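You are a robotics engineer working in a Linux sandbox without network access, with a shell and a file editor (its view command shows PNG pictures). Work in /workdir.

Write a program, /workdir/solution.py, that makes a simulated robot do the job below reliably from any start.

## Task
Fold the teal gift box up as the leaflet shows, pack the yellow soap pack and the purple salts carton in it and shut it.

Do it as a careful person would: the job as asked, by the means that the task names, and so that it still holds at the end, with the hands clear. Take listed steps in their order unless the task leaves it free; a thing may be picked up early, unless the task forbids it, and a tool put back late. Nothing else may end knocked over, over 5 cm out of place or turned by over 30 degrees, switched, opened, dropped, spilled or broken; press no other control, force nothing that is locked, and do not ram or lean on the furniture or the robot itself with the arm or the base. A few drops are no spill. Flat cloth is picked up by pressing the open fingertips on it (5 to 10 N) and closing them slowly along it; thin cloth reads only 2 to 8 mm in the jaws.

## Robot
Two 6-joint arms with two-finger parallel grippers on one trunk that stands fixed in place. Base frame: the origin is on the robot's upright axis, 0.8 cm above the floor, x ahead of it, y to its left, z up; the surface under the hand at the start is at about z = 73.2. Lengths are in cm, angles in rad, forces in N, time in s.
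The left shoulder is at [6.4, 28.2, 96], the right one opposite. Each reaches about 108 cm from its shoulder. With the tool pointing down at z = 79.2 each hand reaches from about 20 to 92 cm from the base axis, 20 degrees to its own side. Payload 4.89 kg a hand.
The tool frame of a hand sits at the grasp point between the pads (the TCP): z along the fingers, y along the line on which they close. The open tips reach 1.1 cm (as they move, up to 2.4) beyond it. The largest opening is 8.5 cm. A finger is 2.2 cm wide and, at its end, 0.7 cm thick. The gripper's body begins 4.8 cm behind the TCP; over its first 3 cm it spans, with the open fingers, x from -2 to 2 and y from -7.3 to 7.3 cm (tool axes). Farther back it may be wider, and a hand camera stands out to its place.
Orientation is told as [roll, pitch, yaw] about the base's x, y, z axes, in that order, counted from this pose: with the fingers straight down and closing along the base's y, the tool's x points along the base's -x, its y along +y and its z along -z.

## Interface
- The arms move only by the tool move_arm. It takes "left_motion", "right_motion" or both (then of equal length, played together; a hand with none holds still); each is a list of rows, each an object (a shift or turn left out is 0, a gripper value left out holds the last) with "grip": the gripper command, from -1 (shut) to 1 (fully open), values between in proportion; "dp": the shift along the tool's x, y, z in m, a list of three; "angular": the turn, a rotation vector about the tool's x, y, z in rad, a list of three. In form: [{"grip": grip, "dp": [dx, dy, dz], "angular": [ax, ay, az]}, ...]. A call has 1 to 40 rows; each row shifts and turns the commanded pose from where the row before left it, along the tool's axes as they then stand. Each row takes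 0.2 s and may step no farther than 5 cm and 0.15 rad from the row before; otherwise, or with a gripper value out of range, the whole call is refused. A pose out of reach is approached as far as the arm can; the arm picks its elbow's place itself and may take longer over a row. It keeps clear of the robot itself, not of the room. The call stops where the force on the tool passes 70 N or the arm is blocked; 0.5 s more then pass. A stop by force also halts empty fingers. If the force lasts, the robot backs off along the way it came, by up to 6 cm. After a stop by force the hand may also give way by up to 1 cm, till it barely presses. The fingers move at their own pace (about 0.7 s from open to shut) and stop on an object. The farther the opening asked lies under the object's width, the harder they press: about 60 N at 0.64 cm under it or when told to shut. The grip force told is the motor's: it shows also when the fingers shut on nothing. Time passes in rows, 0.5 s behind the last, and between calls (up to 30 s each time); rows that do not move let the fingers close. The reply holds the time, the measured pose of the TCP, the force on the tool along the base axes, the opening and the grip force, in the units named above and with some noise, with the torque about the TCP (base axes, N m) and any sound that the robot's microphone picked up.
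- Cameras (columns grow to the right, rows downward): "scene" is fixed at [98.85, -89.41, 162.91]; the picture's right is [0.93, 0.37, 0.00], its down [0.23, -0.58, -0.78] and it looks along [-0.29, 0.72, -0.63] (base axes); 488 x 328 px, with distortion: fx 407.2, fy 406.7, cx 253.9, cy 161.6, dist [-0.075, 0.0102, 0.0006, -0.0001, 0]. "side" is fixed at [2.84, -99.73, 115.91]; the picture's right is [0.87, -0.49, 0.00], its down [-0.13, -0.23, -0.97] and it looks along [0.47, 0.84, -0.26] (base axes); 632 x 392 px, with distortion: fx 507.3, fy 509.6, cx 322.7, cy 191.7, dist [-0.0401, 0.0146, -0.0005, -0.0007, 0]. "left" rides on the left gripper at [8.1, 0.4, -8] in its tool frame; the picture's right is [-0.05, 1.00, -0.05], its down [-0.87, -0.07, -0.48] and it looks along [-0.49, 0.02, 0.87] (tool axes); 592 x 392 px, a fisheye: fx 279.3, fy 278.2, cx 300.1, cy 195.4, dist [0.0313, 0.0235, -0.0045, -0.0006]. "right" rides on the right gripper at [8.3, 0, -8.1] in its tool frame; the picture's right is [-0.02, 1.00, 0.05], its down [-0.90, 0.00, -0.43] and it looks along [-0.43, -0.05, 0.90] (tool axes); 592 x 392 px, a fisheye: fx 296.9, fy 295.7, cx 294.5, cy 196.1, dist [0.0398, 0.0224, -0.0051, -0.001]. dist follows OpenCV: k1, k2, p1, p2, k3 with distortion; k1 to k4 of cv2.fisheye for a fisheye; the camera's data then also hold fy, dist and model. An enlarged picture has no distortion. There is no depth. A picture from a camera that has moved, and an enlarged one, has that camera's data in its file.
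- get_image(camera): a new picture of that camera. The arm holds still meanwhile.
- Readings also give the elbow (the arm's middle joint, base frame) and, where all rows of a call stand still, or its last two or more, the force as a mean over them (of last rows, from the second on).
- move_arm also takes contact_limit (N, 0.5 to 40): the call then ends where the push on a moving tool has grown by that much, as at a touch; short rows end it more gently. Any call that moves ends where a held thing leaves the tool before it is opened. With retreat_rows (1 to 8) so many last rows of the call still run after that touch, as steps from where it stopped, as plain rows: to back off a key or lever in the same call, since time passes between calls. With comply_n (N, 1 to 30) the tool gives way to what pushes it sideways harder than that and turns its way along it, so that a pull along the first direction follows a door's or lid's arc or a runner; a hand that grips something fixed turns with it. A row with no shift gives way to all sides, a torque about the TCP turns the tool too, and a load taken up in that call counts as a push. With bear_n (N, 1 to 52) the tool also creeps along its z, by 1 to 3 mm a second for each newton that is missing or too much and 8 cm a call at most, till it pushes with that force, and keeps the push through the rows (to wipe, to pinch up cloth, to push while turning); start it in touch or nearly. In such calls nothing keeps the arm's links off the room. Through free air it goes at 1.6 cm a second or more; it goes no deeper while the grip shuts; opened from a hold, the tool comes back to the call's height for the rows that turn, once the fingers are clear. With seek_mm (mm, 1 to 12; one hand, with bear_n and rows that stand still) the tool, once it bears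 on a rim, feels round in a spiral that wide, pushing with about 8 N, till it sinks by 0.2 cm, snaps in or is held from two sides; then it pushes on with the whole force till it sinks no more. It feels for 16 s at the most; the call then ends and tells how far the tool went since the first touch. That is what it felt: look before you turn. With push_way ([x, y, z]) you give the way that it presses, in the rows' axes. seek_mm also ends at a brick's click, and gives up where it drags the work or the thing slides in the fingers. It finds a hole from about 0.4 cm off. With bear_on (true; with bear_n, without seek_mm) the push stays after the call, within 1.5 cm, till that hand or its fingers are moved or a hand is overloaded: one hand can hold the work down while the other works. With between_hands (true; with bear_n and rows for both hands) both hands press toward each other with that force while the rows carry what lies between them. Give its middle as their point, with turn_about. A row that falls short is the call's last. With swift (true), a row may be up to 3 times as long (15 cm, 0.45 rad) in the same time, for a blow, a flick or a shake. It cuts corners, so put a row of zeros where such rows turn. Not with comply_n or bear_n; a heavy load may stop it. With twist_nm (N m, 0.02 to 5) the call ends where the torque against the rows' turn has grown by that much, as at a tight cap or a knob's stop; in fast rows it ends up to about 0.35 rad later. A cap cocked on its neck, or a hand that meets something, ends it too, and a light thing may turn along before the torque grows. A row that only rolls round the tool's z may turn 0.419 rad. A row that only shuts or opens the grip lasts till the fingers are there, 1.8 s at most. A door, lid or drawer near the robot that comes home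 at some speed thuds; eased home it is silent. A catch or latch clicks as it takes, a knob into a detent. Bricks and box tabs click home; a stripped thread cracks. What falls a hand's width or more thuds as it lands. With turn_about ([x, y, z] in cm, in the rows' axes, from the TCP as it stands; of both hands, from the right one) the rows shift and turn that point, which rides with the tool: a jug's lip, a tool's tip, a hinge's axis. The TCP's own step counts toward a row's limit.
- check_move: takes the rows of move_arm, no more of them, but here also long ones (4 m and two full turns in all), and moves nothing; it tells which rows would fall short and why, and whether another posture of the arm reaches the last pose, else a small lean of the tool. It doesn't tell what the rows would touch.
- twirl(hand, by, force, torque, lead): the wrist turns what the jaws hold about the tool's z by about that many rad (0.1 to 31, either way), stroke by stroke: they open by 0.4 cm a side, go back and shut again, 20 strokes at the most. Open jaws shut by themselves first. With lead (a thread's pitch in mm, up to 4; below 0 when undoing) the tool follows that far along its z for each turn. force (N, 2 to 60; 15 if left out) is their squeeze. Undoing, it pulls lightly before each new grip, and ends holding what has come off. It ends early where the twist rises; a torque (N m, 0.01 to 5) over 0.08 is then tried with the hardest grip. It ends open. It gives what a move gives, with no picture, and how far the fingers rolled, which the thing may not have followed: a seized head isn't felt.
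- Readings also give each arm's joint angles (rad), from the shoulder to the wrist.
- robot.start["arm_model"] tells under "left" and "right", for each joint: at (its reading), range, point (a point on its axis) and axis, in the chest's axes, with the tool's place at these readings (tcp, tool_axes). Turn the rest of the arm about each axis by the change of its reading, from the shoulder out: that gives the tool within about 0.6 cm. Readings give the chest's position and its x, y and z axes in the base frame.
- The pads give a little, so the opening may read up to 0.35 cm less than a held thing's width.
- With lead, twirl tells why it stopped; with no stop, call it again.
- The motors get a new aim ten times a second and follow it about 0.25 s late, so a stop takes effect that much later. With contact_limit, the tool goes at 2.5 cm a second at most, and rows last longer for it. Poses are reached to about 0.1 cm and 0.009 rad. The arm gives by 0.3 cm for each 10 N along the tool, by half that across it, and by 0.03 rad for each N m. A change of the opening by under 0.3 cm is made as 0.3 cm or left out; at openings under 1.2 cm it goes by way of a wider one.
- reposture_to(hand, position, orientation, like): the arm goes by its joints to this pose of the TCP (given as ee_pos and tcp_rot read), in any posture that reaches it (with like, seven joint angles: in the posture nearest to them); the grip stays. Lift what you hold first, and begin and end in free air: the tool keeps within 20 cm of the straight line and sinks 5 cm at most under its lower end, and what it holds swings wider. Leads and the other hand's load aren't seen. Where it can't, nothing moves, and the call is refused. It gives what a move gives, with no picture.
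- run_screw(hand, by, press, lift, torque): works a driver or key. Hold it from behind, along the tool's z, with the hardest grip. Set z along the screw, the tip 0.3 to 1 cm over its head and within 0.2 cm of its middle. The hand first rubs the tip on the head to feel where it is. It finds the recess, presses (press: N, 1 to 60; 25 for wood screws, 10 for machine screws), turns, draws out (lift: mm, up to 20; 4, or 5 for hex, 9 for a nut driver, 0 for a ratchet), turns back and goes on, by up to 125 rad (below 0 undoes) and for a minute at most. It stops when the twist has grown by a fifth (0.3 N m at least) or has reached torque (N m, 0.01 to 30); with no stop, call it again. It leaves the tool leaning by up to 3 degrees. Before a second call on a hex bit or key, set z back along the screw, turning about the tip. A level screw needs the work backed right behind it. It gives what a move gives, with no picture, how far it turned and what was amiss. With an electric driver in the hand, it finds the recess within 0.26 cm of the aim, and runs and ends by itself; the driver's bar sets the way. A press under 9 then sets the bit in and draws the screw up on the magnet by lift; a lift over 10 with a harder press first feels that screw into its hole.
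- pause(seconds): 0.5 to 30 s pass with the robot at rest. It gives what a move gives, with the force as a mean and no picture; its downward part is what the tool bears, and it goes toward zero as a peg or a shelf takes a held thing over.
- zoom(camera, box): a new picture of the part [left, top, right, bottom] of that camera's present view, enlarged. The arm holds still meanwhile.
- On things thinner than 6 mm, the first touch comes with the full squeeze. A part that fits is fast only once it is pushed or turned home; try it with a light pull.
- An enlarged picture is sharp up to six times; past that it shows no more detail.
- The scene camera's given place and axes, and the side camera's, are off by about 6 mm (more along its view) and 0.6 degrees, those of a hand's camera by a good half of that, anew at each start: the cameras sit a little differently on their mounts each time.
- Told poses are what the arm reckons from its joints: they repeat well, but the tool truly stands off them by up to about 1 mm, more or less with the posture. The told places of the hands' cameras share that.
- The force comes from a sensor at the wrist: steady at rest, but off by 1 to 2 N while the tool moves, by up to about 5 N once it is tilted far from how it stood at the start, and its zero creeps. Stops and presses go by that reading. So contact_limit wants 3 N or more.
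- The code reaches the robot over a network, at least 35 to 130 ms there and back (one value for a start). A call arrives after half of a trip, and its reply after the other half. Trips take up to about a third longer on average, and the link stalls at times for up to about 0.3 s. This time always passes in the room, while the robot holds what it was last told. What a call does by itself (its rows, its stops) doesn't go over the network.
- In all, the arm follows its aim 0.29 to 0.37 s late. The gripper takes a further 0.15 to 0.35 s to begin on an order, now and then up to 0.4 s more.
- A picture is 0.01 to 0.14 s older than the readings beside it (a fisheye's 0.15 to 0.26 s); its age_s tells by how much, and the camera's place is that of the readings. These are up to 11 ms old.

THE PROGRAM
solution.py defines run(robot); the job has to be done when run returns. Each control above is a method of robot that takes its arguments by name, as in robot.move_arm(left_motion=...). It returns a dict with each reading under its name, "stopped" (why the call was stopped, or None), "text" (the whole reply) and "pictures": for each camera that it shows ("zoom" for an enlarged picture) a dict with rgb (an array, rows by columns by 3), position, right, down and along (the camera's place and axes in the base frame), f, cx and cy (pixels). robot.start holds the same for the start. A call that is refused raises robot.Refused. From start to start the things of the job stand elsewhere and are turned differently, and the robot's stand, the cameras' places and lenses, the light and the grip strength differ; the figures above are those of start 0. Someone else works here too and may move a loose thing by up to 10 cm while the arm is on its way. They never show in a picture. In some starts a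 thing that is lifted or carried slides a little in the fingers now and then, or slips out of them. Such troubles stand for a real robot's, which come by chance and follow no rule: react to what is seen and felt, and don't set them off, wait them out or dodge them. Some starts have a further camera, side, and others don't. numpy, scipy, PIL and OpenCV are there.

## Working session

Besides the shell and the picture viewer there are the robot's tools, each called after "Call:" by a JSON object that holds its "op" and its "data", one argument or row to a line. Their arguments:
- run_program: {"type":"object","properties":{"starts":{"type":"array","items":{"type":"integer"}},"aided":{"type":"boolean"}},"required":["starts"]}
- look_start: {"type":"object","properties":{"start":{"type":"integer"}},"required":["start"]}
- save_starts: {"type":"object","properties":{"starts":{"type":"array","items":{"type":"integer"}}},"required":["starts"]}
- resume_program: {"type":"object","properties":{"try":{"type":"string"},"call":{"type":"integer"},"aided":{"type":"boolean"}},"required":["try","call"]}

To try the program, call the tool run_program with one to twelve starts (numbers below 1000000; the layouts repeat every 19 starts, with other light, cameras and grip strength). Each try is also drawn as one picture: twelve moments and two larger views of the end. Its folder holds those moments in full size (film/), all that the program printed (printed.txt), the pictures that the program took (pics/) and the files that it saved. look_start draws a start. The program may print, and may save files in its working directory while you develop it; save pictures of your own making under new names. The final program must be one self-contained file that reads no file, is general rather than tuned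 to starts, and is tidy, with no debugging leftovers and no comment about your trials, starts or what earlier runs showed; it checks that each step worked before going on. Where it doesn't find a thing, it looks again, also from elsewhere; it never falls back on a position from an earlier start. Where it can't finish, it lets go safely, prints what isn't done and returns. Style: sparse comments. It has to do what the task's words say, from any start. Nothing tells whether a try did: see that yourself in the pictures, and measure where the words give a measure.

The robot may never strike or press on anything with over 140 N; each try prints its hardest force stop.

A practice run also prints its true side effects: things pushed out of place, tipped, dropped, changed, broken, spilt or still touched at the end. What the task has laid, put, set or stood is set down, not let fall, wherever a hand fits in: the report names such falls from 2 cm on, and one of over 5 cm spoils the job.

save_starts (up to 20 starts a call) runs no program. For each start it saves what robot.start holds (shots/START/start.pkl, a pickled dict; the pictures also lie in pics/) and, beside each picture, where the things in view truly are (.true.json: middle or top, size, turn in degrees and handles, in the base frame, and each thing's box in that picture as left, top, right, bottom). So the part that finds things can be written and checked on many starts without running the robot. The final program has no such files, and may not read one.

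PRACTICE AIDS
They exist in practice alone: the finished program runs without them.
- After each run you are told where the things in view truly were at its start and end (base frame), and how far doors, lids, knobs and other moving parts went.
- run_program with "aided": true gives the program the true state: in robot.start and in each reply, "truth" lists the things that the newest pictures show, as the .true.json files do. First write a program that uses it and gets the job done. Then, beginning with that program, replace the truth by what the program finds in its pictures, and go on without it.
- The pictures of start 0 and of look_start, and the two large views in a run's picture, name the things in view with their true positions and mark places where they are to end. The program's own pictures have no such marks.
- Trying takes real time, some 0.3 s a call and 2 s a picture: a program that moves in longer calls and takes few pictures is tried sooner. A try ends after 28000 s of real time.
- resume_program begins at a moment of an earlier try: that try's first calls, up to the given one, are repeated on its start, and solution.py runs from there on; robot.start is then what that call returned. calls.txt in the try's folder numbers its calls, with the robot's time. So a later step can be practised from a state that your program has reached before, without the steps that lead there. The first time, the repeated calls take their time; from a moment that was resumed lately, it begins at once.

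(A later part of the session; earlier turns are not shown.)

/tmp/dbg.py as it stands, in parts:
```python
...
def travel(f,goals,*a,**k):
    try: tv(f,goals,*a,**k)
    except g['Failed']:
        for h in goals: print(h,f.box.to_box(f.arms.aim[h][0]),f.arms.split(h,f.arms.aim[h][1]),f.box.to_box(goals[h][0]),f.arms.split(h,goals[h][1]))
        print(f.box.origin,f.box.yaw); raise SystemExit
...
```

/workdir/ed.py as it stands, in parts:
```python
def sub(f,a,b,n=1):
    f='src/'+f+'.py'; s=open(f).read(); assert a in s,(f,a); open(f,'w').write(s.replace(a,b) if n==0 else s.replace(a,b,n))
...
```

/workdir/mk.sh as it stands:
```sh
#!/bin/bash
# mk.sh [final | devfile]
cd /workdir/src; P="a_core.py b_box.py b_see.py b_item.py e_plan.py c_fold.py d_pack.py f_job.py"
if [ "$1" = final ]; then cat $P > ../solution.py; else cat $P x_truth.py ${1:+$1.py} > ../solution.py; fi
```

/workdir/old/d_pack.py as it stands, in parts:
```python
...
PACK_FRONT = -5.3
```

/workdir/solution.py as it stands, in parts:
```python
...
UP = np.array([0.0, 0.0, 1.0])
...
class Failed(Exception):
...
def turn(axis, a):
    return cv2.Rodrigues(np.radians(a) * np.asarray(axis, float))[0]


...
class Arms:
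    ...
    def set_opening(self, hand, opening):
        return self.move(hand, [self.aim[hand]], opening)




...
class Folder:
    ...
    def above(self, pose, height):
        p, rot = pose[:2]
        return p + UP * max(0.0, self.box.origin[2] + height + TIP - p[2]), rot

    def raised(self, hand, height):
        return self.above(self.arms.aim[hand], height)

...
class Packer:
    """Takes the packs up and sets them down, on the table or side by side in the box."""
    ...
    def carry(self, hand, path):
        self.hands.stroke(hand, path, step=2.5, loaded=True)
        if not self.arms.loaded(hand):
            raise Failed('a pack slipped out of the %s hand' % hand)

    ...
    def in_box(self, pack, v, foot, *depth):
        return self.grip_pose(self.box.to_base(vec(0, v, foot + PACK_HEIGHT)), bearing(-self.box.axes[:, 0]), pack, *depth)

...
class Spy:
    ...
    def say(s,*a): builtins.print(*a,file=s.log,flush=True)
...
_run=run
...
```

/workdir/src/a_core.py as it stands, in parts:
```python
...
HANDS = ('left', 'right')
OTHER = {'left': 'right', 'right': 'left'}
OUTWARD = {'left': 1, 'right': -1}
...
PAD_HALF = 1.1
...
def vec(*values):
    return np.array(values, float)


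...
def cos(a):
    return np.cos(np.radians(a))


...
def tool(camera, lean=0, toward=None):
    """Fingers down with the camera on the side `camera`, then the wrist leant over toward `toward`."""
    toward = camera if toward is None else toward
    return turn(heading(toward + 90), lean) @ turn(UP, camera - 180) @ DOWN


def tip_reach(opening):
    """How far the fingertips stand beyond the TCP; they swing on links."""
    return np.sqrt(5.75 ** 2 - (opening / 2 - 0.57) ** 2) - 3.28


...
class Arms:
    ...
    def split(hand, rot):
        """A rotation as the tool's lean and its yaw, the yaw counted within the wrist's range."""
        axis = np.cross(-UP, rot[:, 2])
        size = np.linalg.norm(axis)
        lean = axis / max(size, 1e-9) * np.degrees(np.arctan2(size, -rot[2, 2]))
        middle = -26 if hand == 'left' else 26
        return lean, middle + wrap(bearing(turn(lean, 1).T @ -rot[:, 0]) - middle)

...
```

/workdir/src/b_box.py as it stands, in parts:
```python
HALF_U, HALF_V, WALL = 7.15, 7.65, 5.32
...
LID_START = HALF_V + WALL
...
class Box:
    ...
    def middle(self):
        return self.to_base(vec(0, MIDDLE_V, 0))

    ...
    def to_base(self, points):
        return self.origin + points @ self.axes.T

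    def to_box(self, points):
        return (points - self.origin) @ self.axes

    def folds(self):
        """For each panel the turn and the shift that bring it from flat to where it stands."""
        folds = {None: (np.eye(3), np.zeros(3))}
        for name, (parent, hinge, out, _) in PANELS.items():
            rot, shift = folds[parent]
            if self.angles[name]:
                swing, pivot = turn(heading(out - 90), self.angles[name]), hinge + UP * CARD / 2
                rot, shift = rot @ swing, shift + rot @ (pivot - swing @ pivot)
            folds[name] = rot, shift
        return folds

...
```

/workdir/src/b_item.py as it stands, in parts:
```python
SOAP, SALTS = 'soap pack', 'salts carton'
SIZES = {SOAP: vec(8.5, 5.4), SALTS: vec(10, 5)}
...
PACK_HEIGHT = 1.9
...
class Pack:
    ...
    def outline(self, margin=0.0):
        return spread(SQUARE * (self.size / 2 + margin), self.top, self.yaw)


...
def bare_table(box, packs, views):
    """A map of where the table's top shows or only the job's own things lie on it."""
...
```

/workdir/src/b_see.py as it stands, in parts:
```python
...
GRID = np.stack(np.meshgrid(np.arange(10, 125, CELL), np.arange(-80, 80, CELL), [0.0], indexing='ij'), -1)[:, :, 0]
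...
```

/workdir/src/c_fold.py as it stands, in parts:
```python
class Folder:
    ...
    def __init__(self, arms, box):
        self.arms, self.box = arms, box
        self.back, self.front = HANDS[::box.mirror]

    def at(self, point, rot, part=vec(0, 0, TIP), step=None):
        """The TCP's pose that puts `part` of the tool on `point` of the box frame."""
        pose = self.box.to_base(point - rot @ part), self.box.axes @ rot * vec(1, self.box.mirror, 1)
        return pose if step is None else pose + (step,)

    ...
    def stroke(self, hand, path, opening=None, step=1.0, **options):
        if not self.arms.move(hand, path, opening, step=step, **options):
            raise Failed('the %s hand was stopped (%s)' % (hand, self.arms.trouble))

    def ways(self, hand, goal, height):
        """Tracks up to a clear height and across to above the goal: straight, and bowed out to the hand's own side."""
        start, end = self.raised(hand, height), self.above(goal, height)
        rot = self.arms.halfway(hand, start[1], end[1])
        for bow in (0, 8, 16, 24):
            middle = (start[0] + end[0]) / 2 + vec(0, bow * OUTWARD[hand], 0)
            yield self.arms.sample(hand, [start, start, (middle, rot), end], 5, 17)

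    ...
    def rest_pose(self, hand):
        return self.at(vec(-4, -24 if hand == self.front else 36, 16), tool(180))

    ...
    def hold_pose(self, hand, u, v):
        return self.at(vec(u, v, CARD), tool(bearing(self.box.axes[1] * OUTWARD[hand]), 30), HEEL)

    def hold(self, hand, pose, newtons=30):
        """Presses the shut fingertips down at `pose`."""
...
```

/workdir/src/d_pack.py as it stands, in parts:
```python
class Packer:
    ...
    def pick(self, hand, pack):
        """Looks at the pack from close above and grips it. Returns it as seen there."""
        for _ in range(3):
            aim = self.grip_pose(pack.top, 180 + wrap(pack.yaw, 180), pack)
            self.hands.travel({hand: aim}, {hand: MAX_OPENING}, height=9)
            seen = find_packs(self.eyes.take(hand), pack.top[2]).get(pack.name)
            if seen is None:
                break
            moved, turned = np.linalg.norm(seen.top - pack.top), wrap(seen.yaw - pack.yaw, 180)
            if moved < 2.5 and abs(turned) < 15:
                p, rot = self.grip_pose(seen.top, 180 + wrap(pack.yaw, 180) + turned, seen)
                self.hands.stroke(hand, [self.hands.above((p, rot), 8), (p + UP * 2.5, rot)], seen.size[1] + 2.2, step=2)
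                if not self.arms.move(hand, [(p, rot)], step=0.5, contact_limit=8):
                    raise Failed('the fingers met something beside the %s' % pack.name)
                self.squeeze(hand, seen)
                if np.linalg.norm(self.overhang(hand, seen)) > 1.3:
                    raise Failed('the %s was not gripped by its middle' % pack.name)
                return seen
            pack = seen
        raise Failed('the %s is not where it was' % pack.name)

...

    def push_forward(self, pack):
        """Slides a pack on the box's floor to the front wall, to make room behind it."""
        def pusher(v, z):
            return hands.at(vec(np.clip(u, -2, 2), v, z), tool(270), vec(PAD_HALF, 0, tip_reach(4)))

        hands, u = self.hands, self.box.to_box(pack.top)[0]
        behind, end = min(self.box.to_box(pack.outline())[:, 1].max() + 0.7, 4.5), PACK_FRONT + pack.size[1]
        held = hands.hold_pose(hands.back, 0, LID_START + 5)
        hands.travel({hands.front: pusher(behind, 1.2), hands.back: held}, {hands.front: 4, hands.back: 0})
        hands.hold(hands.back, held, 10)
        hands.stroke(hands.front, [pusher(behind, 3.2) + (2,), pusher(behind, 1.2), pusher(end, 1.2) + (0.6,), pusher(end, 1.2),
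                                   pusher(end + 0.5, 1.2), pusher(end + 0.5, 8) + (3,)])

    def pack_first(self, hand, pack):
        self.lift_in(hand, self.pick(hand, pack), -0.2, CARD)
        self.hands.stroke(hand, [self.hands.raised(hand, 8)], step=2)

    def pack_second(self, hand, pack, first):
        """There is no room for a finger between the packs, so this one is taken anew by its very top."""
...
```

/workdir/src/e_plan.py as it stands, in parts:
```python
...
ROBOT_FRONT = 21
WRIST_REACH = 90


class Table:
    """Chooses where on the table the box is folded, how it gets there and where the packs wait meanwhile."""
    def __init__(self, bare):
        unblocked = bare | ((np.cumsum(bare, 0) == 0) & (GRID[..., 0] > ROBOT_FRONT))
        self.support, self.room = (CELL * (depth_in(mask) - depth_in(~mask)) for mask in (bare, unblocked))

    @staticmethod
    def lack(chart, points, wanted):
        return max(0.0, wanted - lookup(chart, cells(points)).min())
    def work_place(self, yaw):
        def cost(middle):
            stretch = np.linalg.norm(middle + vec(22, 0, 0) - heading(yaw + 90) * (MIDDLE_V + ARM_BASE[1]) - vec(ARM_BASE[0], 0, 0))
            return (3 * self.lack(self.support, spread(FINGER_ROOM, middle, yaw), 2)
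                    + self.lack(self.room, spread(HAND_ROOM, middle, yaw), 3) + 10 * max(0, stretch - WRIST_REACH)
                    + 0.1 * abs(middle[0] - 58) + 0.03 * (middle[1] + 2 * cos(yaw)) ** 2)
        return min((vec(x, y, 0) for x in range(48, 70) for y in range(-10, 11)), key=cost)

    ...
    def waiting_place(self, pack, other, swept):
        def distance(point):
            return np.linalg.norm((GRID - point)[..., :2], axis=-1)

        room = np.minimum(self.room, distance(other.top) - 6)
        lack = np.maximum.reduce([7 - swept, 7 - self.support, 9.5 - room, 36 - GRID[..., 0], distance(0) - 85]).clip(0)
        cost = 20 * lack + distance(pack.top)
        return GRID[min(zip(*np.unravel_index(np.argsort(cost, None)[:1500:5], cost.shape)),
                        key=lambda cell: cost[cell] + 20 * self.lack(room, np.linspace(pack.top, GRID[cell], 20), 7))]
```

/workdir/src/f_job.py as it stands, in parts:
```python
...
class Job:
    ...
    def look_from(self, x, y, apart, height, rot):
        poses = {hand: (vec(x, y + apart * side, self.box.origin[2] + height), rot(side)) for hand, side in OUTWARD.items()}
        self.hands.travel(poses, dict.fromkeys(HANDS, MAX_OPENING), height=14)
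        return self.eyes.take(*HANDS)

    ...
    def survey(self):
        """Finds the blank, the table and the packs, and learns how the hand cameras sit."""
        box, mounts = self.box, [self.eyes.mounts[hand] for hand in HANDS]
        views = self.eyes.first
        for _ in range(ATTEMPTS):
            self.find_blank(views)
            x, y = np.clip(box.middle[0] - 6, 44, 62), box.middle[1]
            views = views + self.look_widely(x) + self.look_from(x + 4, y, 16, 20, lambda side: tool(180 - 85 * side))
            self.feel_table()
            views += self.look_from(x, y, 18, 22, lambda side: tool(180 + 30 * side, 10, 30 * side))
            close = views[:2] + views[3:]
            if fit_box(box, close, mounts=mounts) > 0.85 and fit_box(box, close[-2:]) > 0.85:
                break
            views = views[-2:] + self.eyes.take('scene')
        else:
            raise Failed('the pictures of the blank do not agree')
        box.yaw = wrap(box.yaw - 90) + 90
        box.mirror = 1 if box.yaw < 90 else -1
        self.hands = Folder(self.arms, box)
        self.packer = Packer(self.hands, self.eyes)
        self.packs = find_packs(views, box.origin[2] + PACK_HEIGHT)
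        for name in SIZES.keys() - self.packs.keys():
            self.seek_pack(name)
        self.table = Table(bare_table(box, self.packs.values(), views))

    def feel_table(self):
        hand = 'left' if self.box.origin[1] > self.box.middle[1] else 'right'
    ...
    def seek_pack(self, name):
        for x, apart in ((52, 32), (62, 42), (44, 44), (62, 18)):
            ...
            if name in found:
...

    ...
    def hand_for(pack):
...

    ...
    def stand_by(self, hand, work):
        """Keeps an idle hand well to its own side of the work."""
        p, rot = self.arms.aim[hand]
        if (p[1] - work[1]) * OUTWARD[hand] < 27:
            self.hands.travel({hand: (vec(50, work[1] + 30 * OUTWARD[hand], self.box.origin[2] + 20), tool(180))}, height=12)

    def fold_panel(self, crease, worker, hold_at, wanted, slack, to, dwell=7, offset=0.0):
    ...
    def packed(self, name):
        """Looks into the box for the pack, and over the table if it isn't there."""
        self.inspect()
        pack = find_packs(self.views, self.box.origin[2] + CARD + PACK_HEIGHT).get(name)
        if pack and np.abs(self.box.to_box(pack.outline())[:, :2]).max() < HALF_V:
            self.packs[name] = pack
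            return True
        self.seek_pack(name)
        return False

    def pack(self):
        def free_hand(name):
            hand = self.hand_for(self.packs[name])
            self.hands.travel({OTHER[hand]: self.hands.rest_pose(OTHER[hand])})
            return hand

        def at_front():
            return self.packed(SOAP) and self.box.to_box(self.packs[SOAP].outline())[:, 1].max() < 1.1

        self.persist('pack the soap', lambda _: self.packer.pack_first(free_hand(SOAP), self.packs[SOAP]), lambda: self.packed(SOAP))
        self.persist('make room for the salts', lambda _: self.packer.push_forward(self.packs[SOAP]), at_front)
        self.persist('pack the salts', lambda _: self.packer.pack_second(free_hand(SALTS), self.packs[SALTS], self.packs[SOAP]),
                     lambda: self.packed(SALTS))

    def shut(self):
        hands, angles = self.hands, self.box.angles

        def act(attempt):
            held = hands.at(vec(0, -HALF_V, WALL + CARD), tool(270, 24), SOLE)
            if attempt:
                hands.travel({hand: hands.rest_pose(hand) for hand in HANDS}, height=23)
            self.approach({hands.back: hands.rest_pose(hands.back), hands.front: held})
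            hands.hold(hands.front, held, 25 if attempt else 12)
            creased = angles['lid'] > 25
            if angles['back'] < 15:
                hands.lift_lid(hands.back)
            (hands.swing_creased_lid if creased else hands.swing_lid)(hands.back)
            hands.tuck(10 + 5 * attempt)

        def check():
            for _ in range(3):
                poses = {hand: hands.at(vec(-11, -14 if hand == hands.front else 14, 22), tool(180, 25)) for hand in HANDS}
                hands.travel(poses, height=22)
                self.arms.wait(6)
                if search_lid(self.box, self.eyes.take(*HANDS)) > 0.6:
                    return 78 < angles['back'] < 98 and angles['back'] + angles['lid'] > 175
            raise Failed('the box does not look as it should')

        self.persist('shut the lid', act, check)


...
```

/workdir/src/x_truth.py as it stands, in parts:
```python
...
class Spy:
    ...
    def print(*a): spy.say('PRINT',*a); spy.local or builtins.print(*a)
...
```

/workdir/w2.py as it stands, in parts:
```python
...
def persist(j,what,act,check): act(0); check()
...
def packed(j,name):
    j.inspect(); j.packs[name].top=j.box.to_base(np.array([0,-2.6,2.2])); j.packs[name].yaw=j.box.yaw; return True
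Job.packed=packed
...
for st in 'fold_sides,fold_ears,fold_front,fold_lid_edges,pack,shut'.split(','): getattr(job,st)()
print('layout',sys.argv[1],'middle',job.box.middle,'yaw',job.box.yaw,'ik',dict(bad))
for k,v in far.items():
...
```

```bash
cd /workdir && cat ed.py && cp -r src src_bak056 && python3 - <<'E'
from ed import *
# ---- wall ----
sub('e_plan',"WRIST_REACH = 90\n","WRIST_REACH = 90\nWALL_ROOM = 22\n")
sub('e_plan','''for mask in (bare, unblocked))
''','''for mask in (bare, unblocked))
        # The table's left end adjoins the room's wall, and the left wrist stands out toward it.
        self.left_limit = GRID[bare & (np.abs(GRID[..., 0] - 50) < 7), 1].max() - WALL_ROOM
''')
sub('e_plan','''+ 10 * max(0, stretch - WRIST_REACH)
                    + 0.1 * abs(middle[0] - 58)''','''+ 10 * max(0, stretch - WRIST_REACH)
                    + 3 * max(0, middle[1] + 37.5 + 1.5 * cos(yaw) - self.left_limit)
                    + 0.1 * abs(middle[0] - 58)''')
sub('e_plan','''        lack = np.maximum.reduce([7 - swept, 7 - self.support, 9.5 - room, 36 - GRID[..., 0], distance(0) - 85]).clip(0)
''','''        lack = np.maximum.reduce([7 - swept, 7 - self.support, 9.5 - room, 36 - GRID[..., 0], distance(0) - 85,
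                                  GRID[..., 1] - self.left_limit - 2]).clip(0)
''')
sub('c_fold','''        self.back, self.front = HANDS[::box.mirror]
''','''        self.back, self.front = HANDS[::box.mirror]
        self.left_limit = 30

    def off_wall(self, point):
        return np.minimum(point, (np.inf, self.left_limit, np.inf))
''')
sub('c_fold','''            middle = (start[0] + end[0]) / 2 + vec(0, bow * OUTWARD[hand], 0)
''','''            middle = self.off_wall((start[0] + end[0]) / 2 + vec(0, bow * OUTWARD[hand], 0))
''')
sub('f_job','''        poses = {hand: (vec(x, y + apart * side, self.box.origin[2] + height), rot(side)) for hand, side in OUTWARD.items()}
''','''        z = self.box.origin[2] + height
        poses = {hand: (self.hands.off_wall(vec(x, y + apart * side, z)), rot(side)) for hand, side in OUTWARD.items()}
''')
sub('f_job','''        for name in SIZES.keys() - self.packs.keys():
            self.seek_pack(name)
        self.table = Table(bare_table(box, self.packs.values(), views))
''','''        for name in SIZES.keys() - self.packs.keys():
            self.seek_pack(name)
        self.table = Table(bare_table(box, self.packs.values(), views))
        self.hands.left_limit = self.table.left_limit
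''')
sub('f_job','''            self.hands.travel({hand: (vec(50, work[1] + 30 * OUTWARD[hand], self.box.origin[2] + 20), tool(180))}, height=12)
''','''            place = self.hands.off_wall(vec(50, work[1] + 30 * OUTWARD[hand], self.box.origin[2] + 20))
            self.hands.travel({hand: (place, tool(180))}, height=12)
''')
sub('f_job','''        p, rot = self.arms.aim[hand]
        if (p[1] - work[1]) * OUTWARD[hand] < 27:''','''        if (self.arms.aim[hand][0][1] - work[1]) * OUTWARD[hand] < 27:''')
# ---- slips into the box ----
sub('d_pack','seen.size[1] + 2.2, step=2)','seen.size[1] + 1.7, step=2)')
s=open('src/d_pack.py').read(); i=s.index('    def push_forward'); j=s.index('    def pack_first')
s=s[:i]+'''    def sweep(self, points):
        """One hand holds the box down while the other one's half open fingers go through it by (u, v, z, step)."""
        hands = self.hands
        path = [hands.at(vec(*point), tool(270), vec(PAD_HALF, 0, tip_reach(4)), step) for *point, step in points]
        held = hands.hold_pose(hands.back, 0, LID_START + 5)
        hands.travel({hands.front: path[0], hands.back: held}, {hands.front: 4, hands.back: 0})
        hands.hold(hands.back, held, 10)
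        hands.stroke(hands.front, path)

    def push_forward(self, pack):
        """Slides a pack on the box's floor to the front wall, to make room behind it."""
        u = np.clip(self.box.to_box(pack.top)[0], -2, 2)
        behind, end = min(self.box.to_box(pack.outline())[:, 1].max() + 0.7, 4.5), PACK_FRONT + pack.size[1]
        self.sweep([(u, behind, 3.2, 2), (u, behind, 1.2, 1), (u, end, 1.2, 0.6), (u, end, 1.2, 1),
                    (u, end + 0.5, 1.2, 1), (u, end + 0.5, 8, 3)])

    def draw_to_middle(self, pack):
        """Draws a pack that has slipped into the box clear of the walls, by the fingertips on its top."""
        u, v, z = self.box.to_box(pack.top)
        self.sweep([(u, v - PAD_HALF, z + 1, 2), (u, v - PAD_HALF, z - 0.7, 0.4), (0, -PAD_HALF, z - 0.7, 0.6),
                    (0, -PAD_HALF, z - 0.7, 1), (0, -PAD_HALF, 8, 3)])
        pack.top = self.box.to_base(vec(0, 0, z))

'''+s[j:]
open('src/d_pack.py','w').write(s)
sub('b_box','''    def folds(self):''','''    def holds(self, pack):
        return np.abs(self.to_box(pack.outline())[:, :2]).max() < HALF_V

    def folds(self):''')
sub('f_job','''        if pack and np.abs(self.box.to_box(pack.outline())[:, :2]).max() < HALF_V:''','''        if pack and self.box.holds(pack):''')
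s=open('src/f_job.py').read(); i=s.index('    def pack(self)'); j=s.index('    def shut')
s=s[:i]+'''    def pack(self):
        box, packs, packer, laid = self.box, self.packs, self.packer, False

        def free_hand(name):
            hand = self.hand_for(packs[name])
            self.hands.travel({OTHER[hand]: self.hands.rest_pose(OTHER[hand])})
            return hand

        def put_soap(attempt):
            nonlocal laid
            if box.holds(packs[SOAP]):
                packer.draw_to_middle(packs[SOAP])
            packer.pack_first(free_hand(SOAP), packs[SOAP])
            laid = True

        def put_salts(attempt):
            if box.holds(packs[SALTS]):
                packs[SALTS].top[2] = packs[SOAP].top[2] + PACK_HEIGHT
            packer.pack_second(free_hand(SALTS), packs[SALTS], packs[SOAP])

        def soap_end():
            return box.to_box(packs[SOAP].outline())[:, 1].max()

        self.persist('pack the soap', put_soap, lambda: self.packed(SOAP) and laid)
        self.persist('make room for the salts', lambda _: packer.push_forward(packs[SOAP]), lambda: self.packed(SOAP) and soap_end() < 1.1)
        self.persist('pack the salts', put_salts, lambda: self.packed(SALTS) and box.to_box(packs[SALTS].top)[1] > soap_end())

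'''+s[j:]
open('src/f_job.py','w').write(s)
E
sed -i "s/np.array(\[0,-2.6,2.2\])/np.array([0,-2.6 if 'soap' in name else 2.9,2.2])/" w2.py
sed -i "s/print('layout',sys.argv\[1\],/print('layout',sys.argv[1],'wall',job.table.left_limit+22,/" w2.py
grep -n "def make" -A22 loc2.py | cut -c1-240; python3 w2.py 11 43
```

```text
def sub(f,a,b,n=1):
    f='src/'+f+'.py'; s=open(f).read(); assert a in s,(f,a); open(f,'w').write(s.replace(a,b) if n==0 else s.replace(a,b,n))
def between(f,a,b,new):
    f='src/'+f+'.py'; s=open(f).read(); i=s.index(a); j=s.index(b,i+1) if b else len(s); open(f,'w').write(s[:i]+new+s[j:])
3:def make(n,**kw):
4-    g={}; exec(compile(''.join(open(f'src/{f}.py').read() for f in 'a_core b_box b_see b_item e_plan c_fold d_pack f_job x_truth'.split()),'sol','exec'),g)
5-    th={}
6-    for m in(n,n+19):
7-        for f in glob.glob(f'shots/{m}/pics/*.true.json'):
8-            for t in json.load(open(f))['things']: th[t['name']]=t
9-    B=th['teal gift box']; st=[pickle.load(open(f'shots/{m}/start.pkl','rb')) for m in(n,n+19)]
10-    s=lsim.Sim(**dict(dict(box=(*B['centre'][:2],B['yaw']),z=B['foot_top_z'][0],items=[(*th[k]['centre'][:2],th[k]['yaw']) for k in('yellow soap pack','purple salts carton')]),**kw))
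11-    V=[g['View'](p,np.zeros(6)) for x in st for p in x['pictures'].values()]
12-    T=lambda:{t['name'].replace('teal gift box ',''):t for t in s.reply()['truth']}
13-    class Blind:
14-        vote=outside=np.zeros((2,2)); eye=np.zeros(3); project=staticmethod(lambda p:p[...,:2])
15-    class Eyes:
16-        def __init__(e,arms): e.arms=arms; e.mounts={h:np.zeros(6) for h in('left','right')}; e.first=[Blind]*3
17-        def take(e,*c): e.arms.wait(.5); return [Blind]*len(c)
18-    def crease(b,v,c,a=None): b.angles[c]=T()[g['true_name'](c,b.mirror)]['now']
19-    def fit(b,v,creases=(),**k):
20-        t=T()['teal gift box']; b.origin[:2]=t['centre'][:2]; b.yaw+=g['wrap'](t['yaw']-b.yaw); [crease(b,v,c) for c in creases]; return 1
21-    def packs(v,z):
22-        t=T(); return {m:g['Pack'](m,np.r_[t[k]['centre'][:2],z],t[k]['yaw'],np.array(t[k]['size'][:2])) for m,k in((g['SOAP'],'yellow soap pack'),(g['SALTS'],'purple salts carton'))}
23-    bt=g['bare_table']; g.update(Eyes=Eyes,fit_box=fit,search_box=fit,search_folds=lambda b,v,cs,a:[crease(b,v,c) for c in cs],search_ear=crease,find_packs=packs,bare_table=lambda b,p,v:bt(b,p,V))
24-    g['Packer'].overhang=lambda *a:np.zeros(3)
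25-    return g,s
layout 11 wall 55.0 middle [54.  -6.  74.2] yaw 0.0 ik {}
look_widely (45.3, 42.6, 32.7, [54.0, 115.0])
pick (45.3, 43.3, 32.7, [54.0, 101.0])
squeeze (45.3, 43.3, 32.7, [54.0, 101.0])
carry (45.3, 43.2, 32.7, [54.0, 102.0])
set_down (45.3, 43.3, 32.7, [54.0, 101.0])
set_aside (45.3, 43.2, 32.7, [54.0, 102.0])
fold_panel (44.0, 41.5, 31.3, [46.0, 125.0])
inspect (44.6, 41.2, 32.0, [39.0, 118.0])
stand_by (44.8, 41.6, 32.1, [44.0, 120.0])
swing_lid (46.5, 44.1, 33.9, [42.0, 98.0])
```

```bash
cd /workdir && cat > w3.sh <<'E'
#!/bin/bash
python3 w2.py $1 0 2>&1 | python3 -c "
import sys,re
L=sys.stdin.read().strip().split('\n')
try:
    v=max((float(re.search(r'\((\S+),',l).group(1)),l.split()[0]) for l in L[1:]); print(L[0],v,'margin %.1f'%(float(L[0].split()[3])-v[0]))
except Exception: print($1,L[-1])"
E
chmod +x w3.sh; time (seq 0 18 | xargs -P2 -n1 ./w3.sh)
```

```text
layout 1 wall 61.0 middle [58.   2.  73.5] yaw 180.0 ik {} (51.0, 'roll_in') margin 10.0
layout 0 wall 70.5 middle [55.   3.  73.2] yaw 180.0 ik {} (52.1, 'squeeze') margin 18.4
layout 2 wall 63.5 middle [55. -1. 74.] yaw 0.0 ik {} (50.3, 'swing_lid') margin 13.2
layout 3 wall 58.5 middle [58.   0.  74.7] yaw 180.0 ik {} (49.8, 'roll_in') margin 8.7
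layout 4 wall 61.0 middle [58.   2.  73.4] yaw 180.0 ik {} (51.0, 'roll_in') margin 10.0
layout 5 wall 67.0 middle [49.   6.  74.7] yaw 180.0 ik {} (52.9, 'bend') margin 14.1
layout 6 wall 71.0 middle [64.   7.  74.4] yaw 0.0 ik {} (57.1, 'swing_lid') margin 13.9
layout 7 wall 67.5 middle [57.  2. 73.] yaw 180.0 ik {} (50.8, 'roll_in') margin 16.7
layout 8 wall 62.5 middle [54.   4.  74.4] yaw 180.0 ik {} (51.8, 'squeeze') margin 10.7
layout 9 wall 62.5 middle [58.  -2.  73.9] yaw 0.0 ik {} (49.7, 'swing_lid') margin 12.8
layout 10 wall 65.0 middle [50.   3.  73.5] yaw 180.0 ik {} (49.9, 'roll_in') margin 15.1
layout 11 wall 55.0 middle [54.  -6.  74.2] yaw 0.0 ik {} (46.5, 'swing_lid') margin 8.5
layout 12 wall 75.5 middle [55.   2.  74.7] yaw 180.0 ik {} (61.7, 'squeeze') margin 13.8
layout 13 wall 64.0 middle [58.   0.  74.7] yaw 0.0 ik {} (51.2, 'swing_lid') margin 12.8
layout 14 wall 62.0 middle [58.  -2.  74.4] yaw 0.0 ik {} (50.4, 'squeeze') margin 11.6
layout 15 wall 65.5 middle [58.  -2.  74.6] yaw 0.0 ik {} (49.7, 'swing_lid') margin 15.8
layout 17 wall 65.5 middle [51.  -2.  74.4] yaw 0.0 ik {} (49.3, 'swing_lid') margin 16.2
layout 16 wall 64.5 middle [58.  -2.  74.8] yaw 0.0 ik {} (49.7, 'swing_lid') margin 14.8
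layout 18 wall 70.0 middle [49.   8.  74.3] yaw 180.0 ik {} (54.0, 'squeeze') margin 16.0
real	0m27.265s
user	0m50.139s
sys	0m1.460s
```

```bash
cd /workdir && cat > src/t_drop.py <<'E'

def dev(spy):
    cam=tuple(np.round(spy.start['pictures']['scene']['position'][:2]))
    plans={(14,36):(0,0),(99,-89):(3.8,-1.5),(27,-41):(-3.2,0.6),(85,-54):(3.5,0),(-15,-111):(-2,2.5),(71,-107):(None,0)}
    plan=dict(zip((SOAP,SALTS),plans[min(plans,key=lambda k:np.hypot(k[0]-cam[0],k[1]-cam[1]))]))
    old=Packer.lift_in
    def lift_in(self,hand,pack,v,foot):
        off=plan.pop(pack.name,None)
        if off is None: return old(self,hand,pack,v,foot)
        p,rot=self.in_box(pack,v+off,foot)
        self.carry(hand,[self.hands.raised(hand,7.2)+(1.5,)])
        self.carry(hand,[self.hands.above((p+vec(0.2*off,0,0),turn(UP,2*off)@rot),7.2)])
        spy.say('TESTDROP',pack.name,off,'limit',self.hands.left_limit)
        self.arms.set_opening(hand,6.2)
        raise Failed('test drop')
    Packer.lift_in=lift_in
    _run(spy)
E
./mk.sh t_drop; python3 -c "compile(open('solution.py').read(),'s','exec')"
```

```text
(no output)
```

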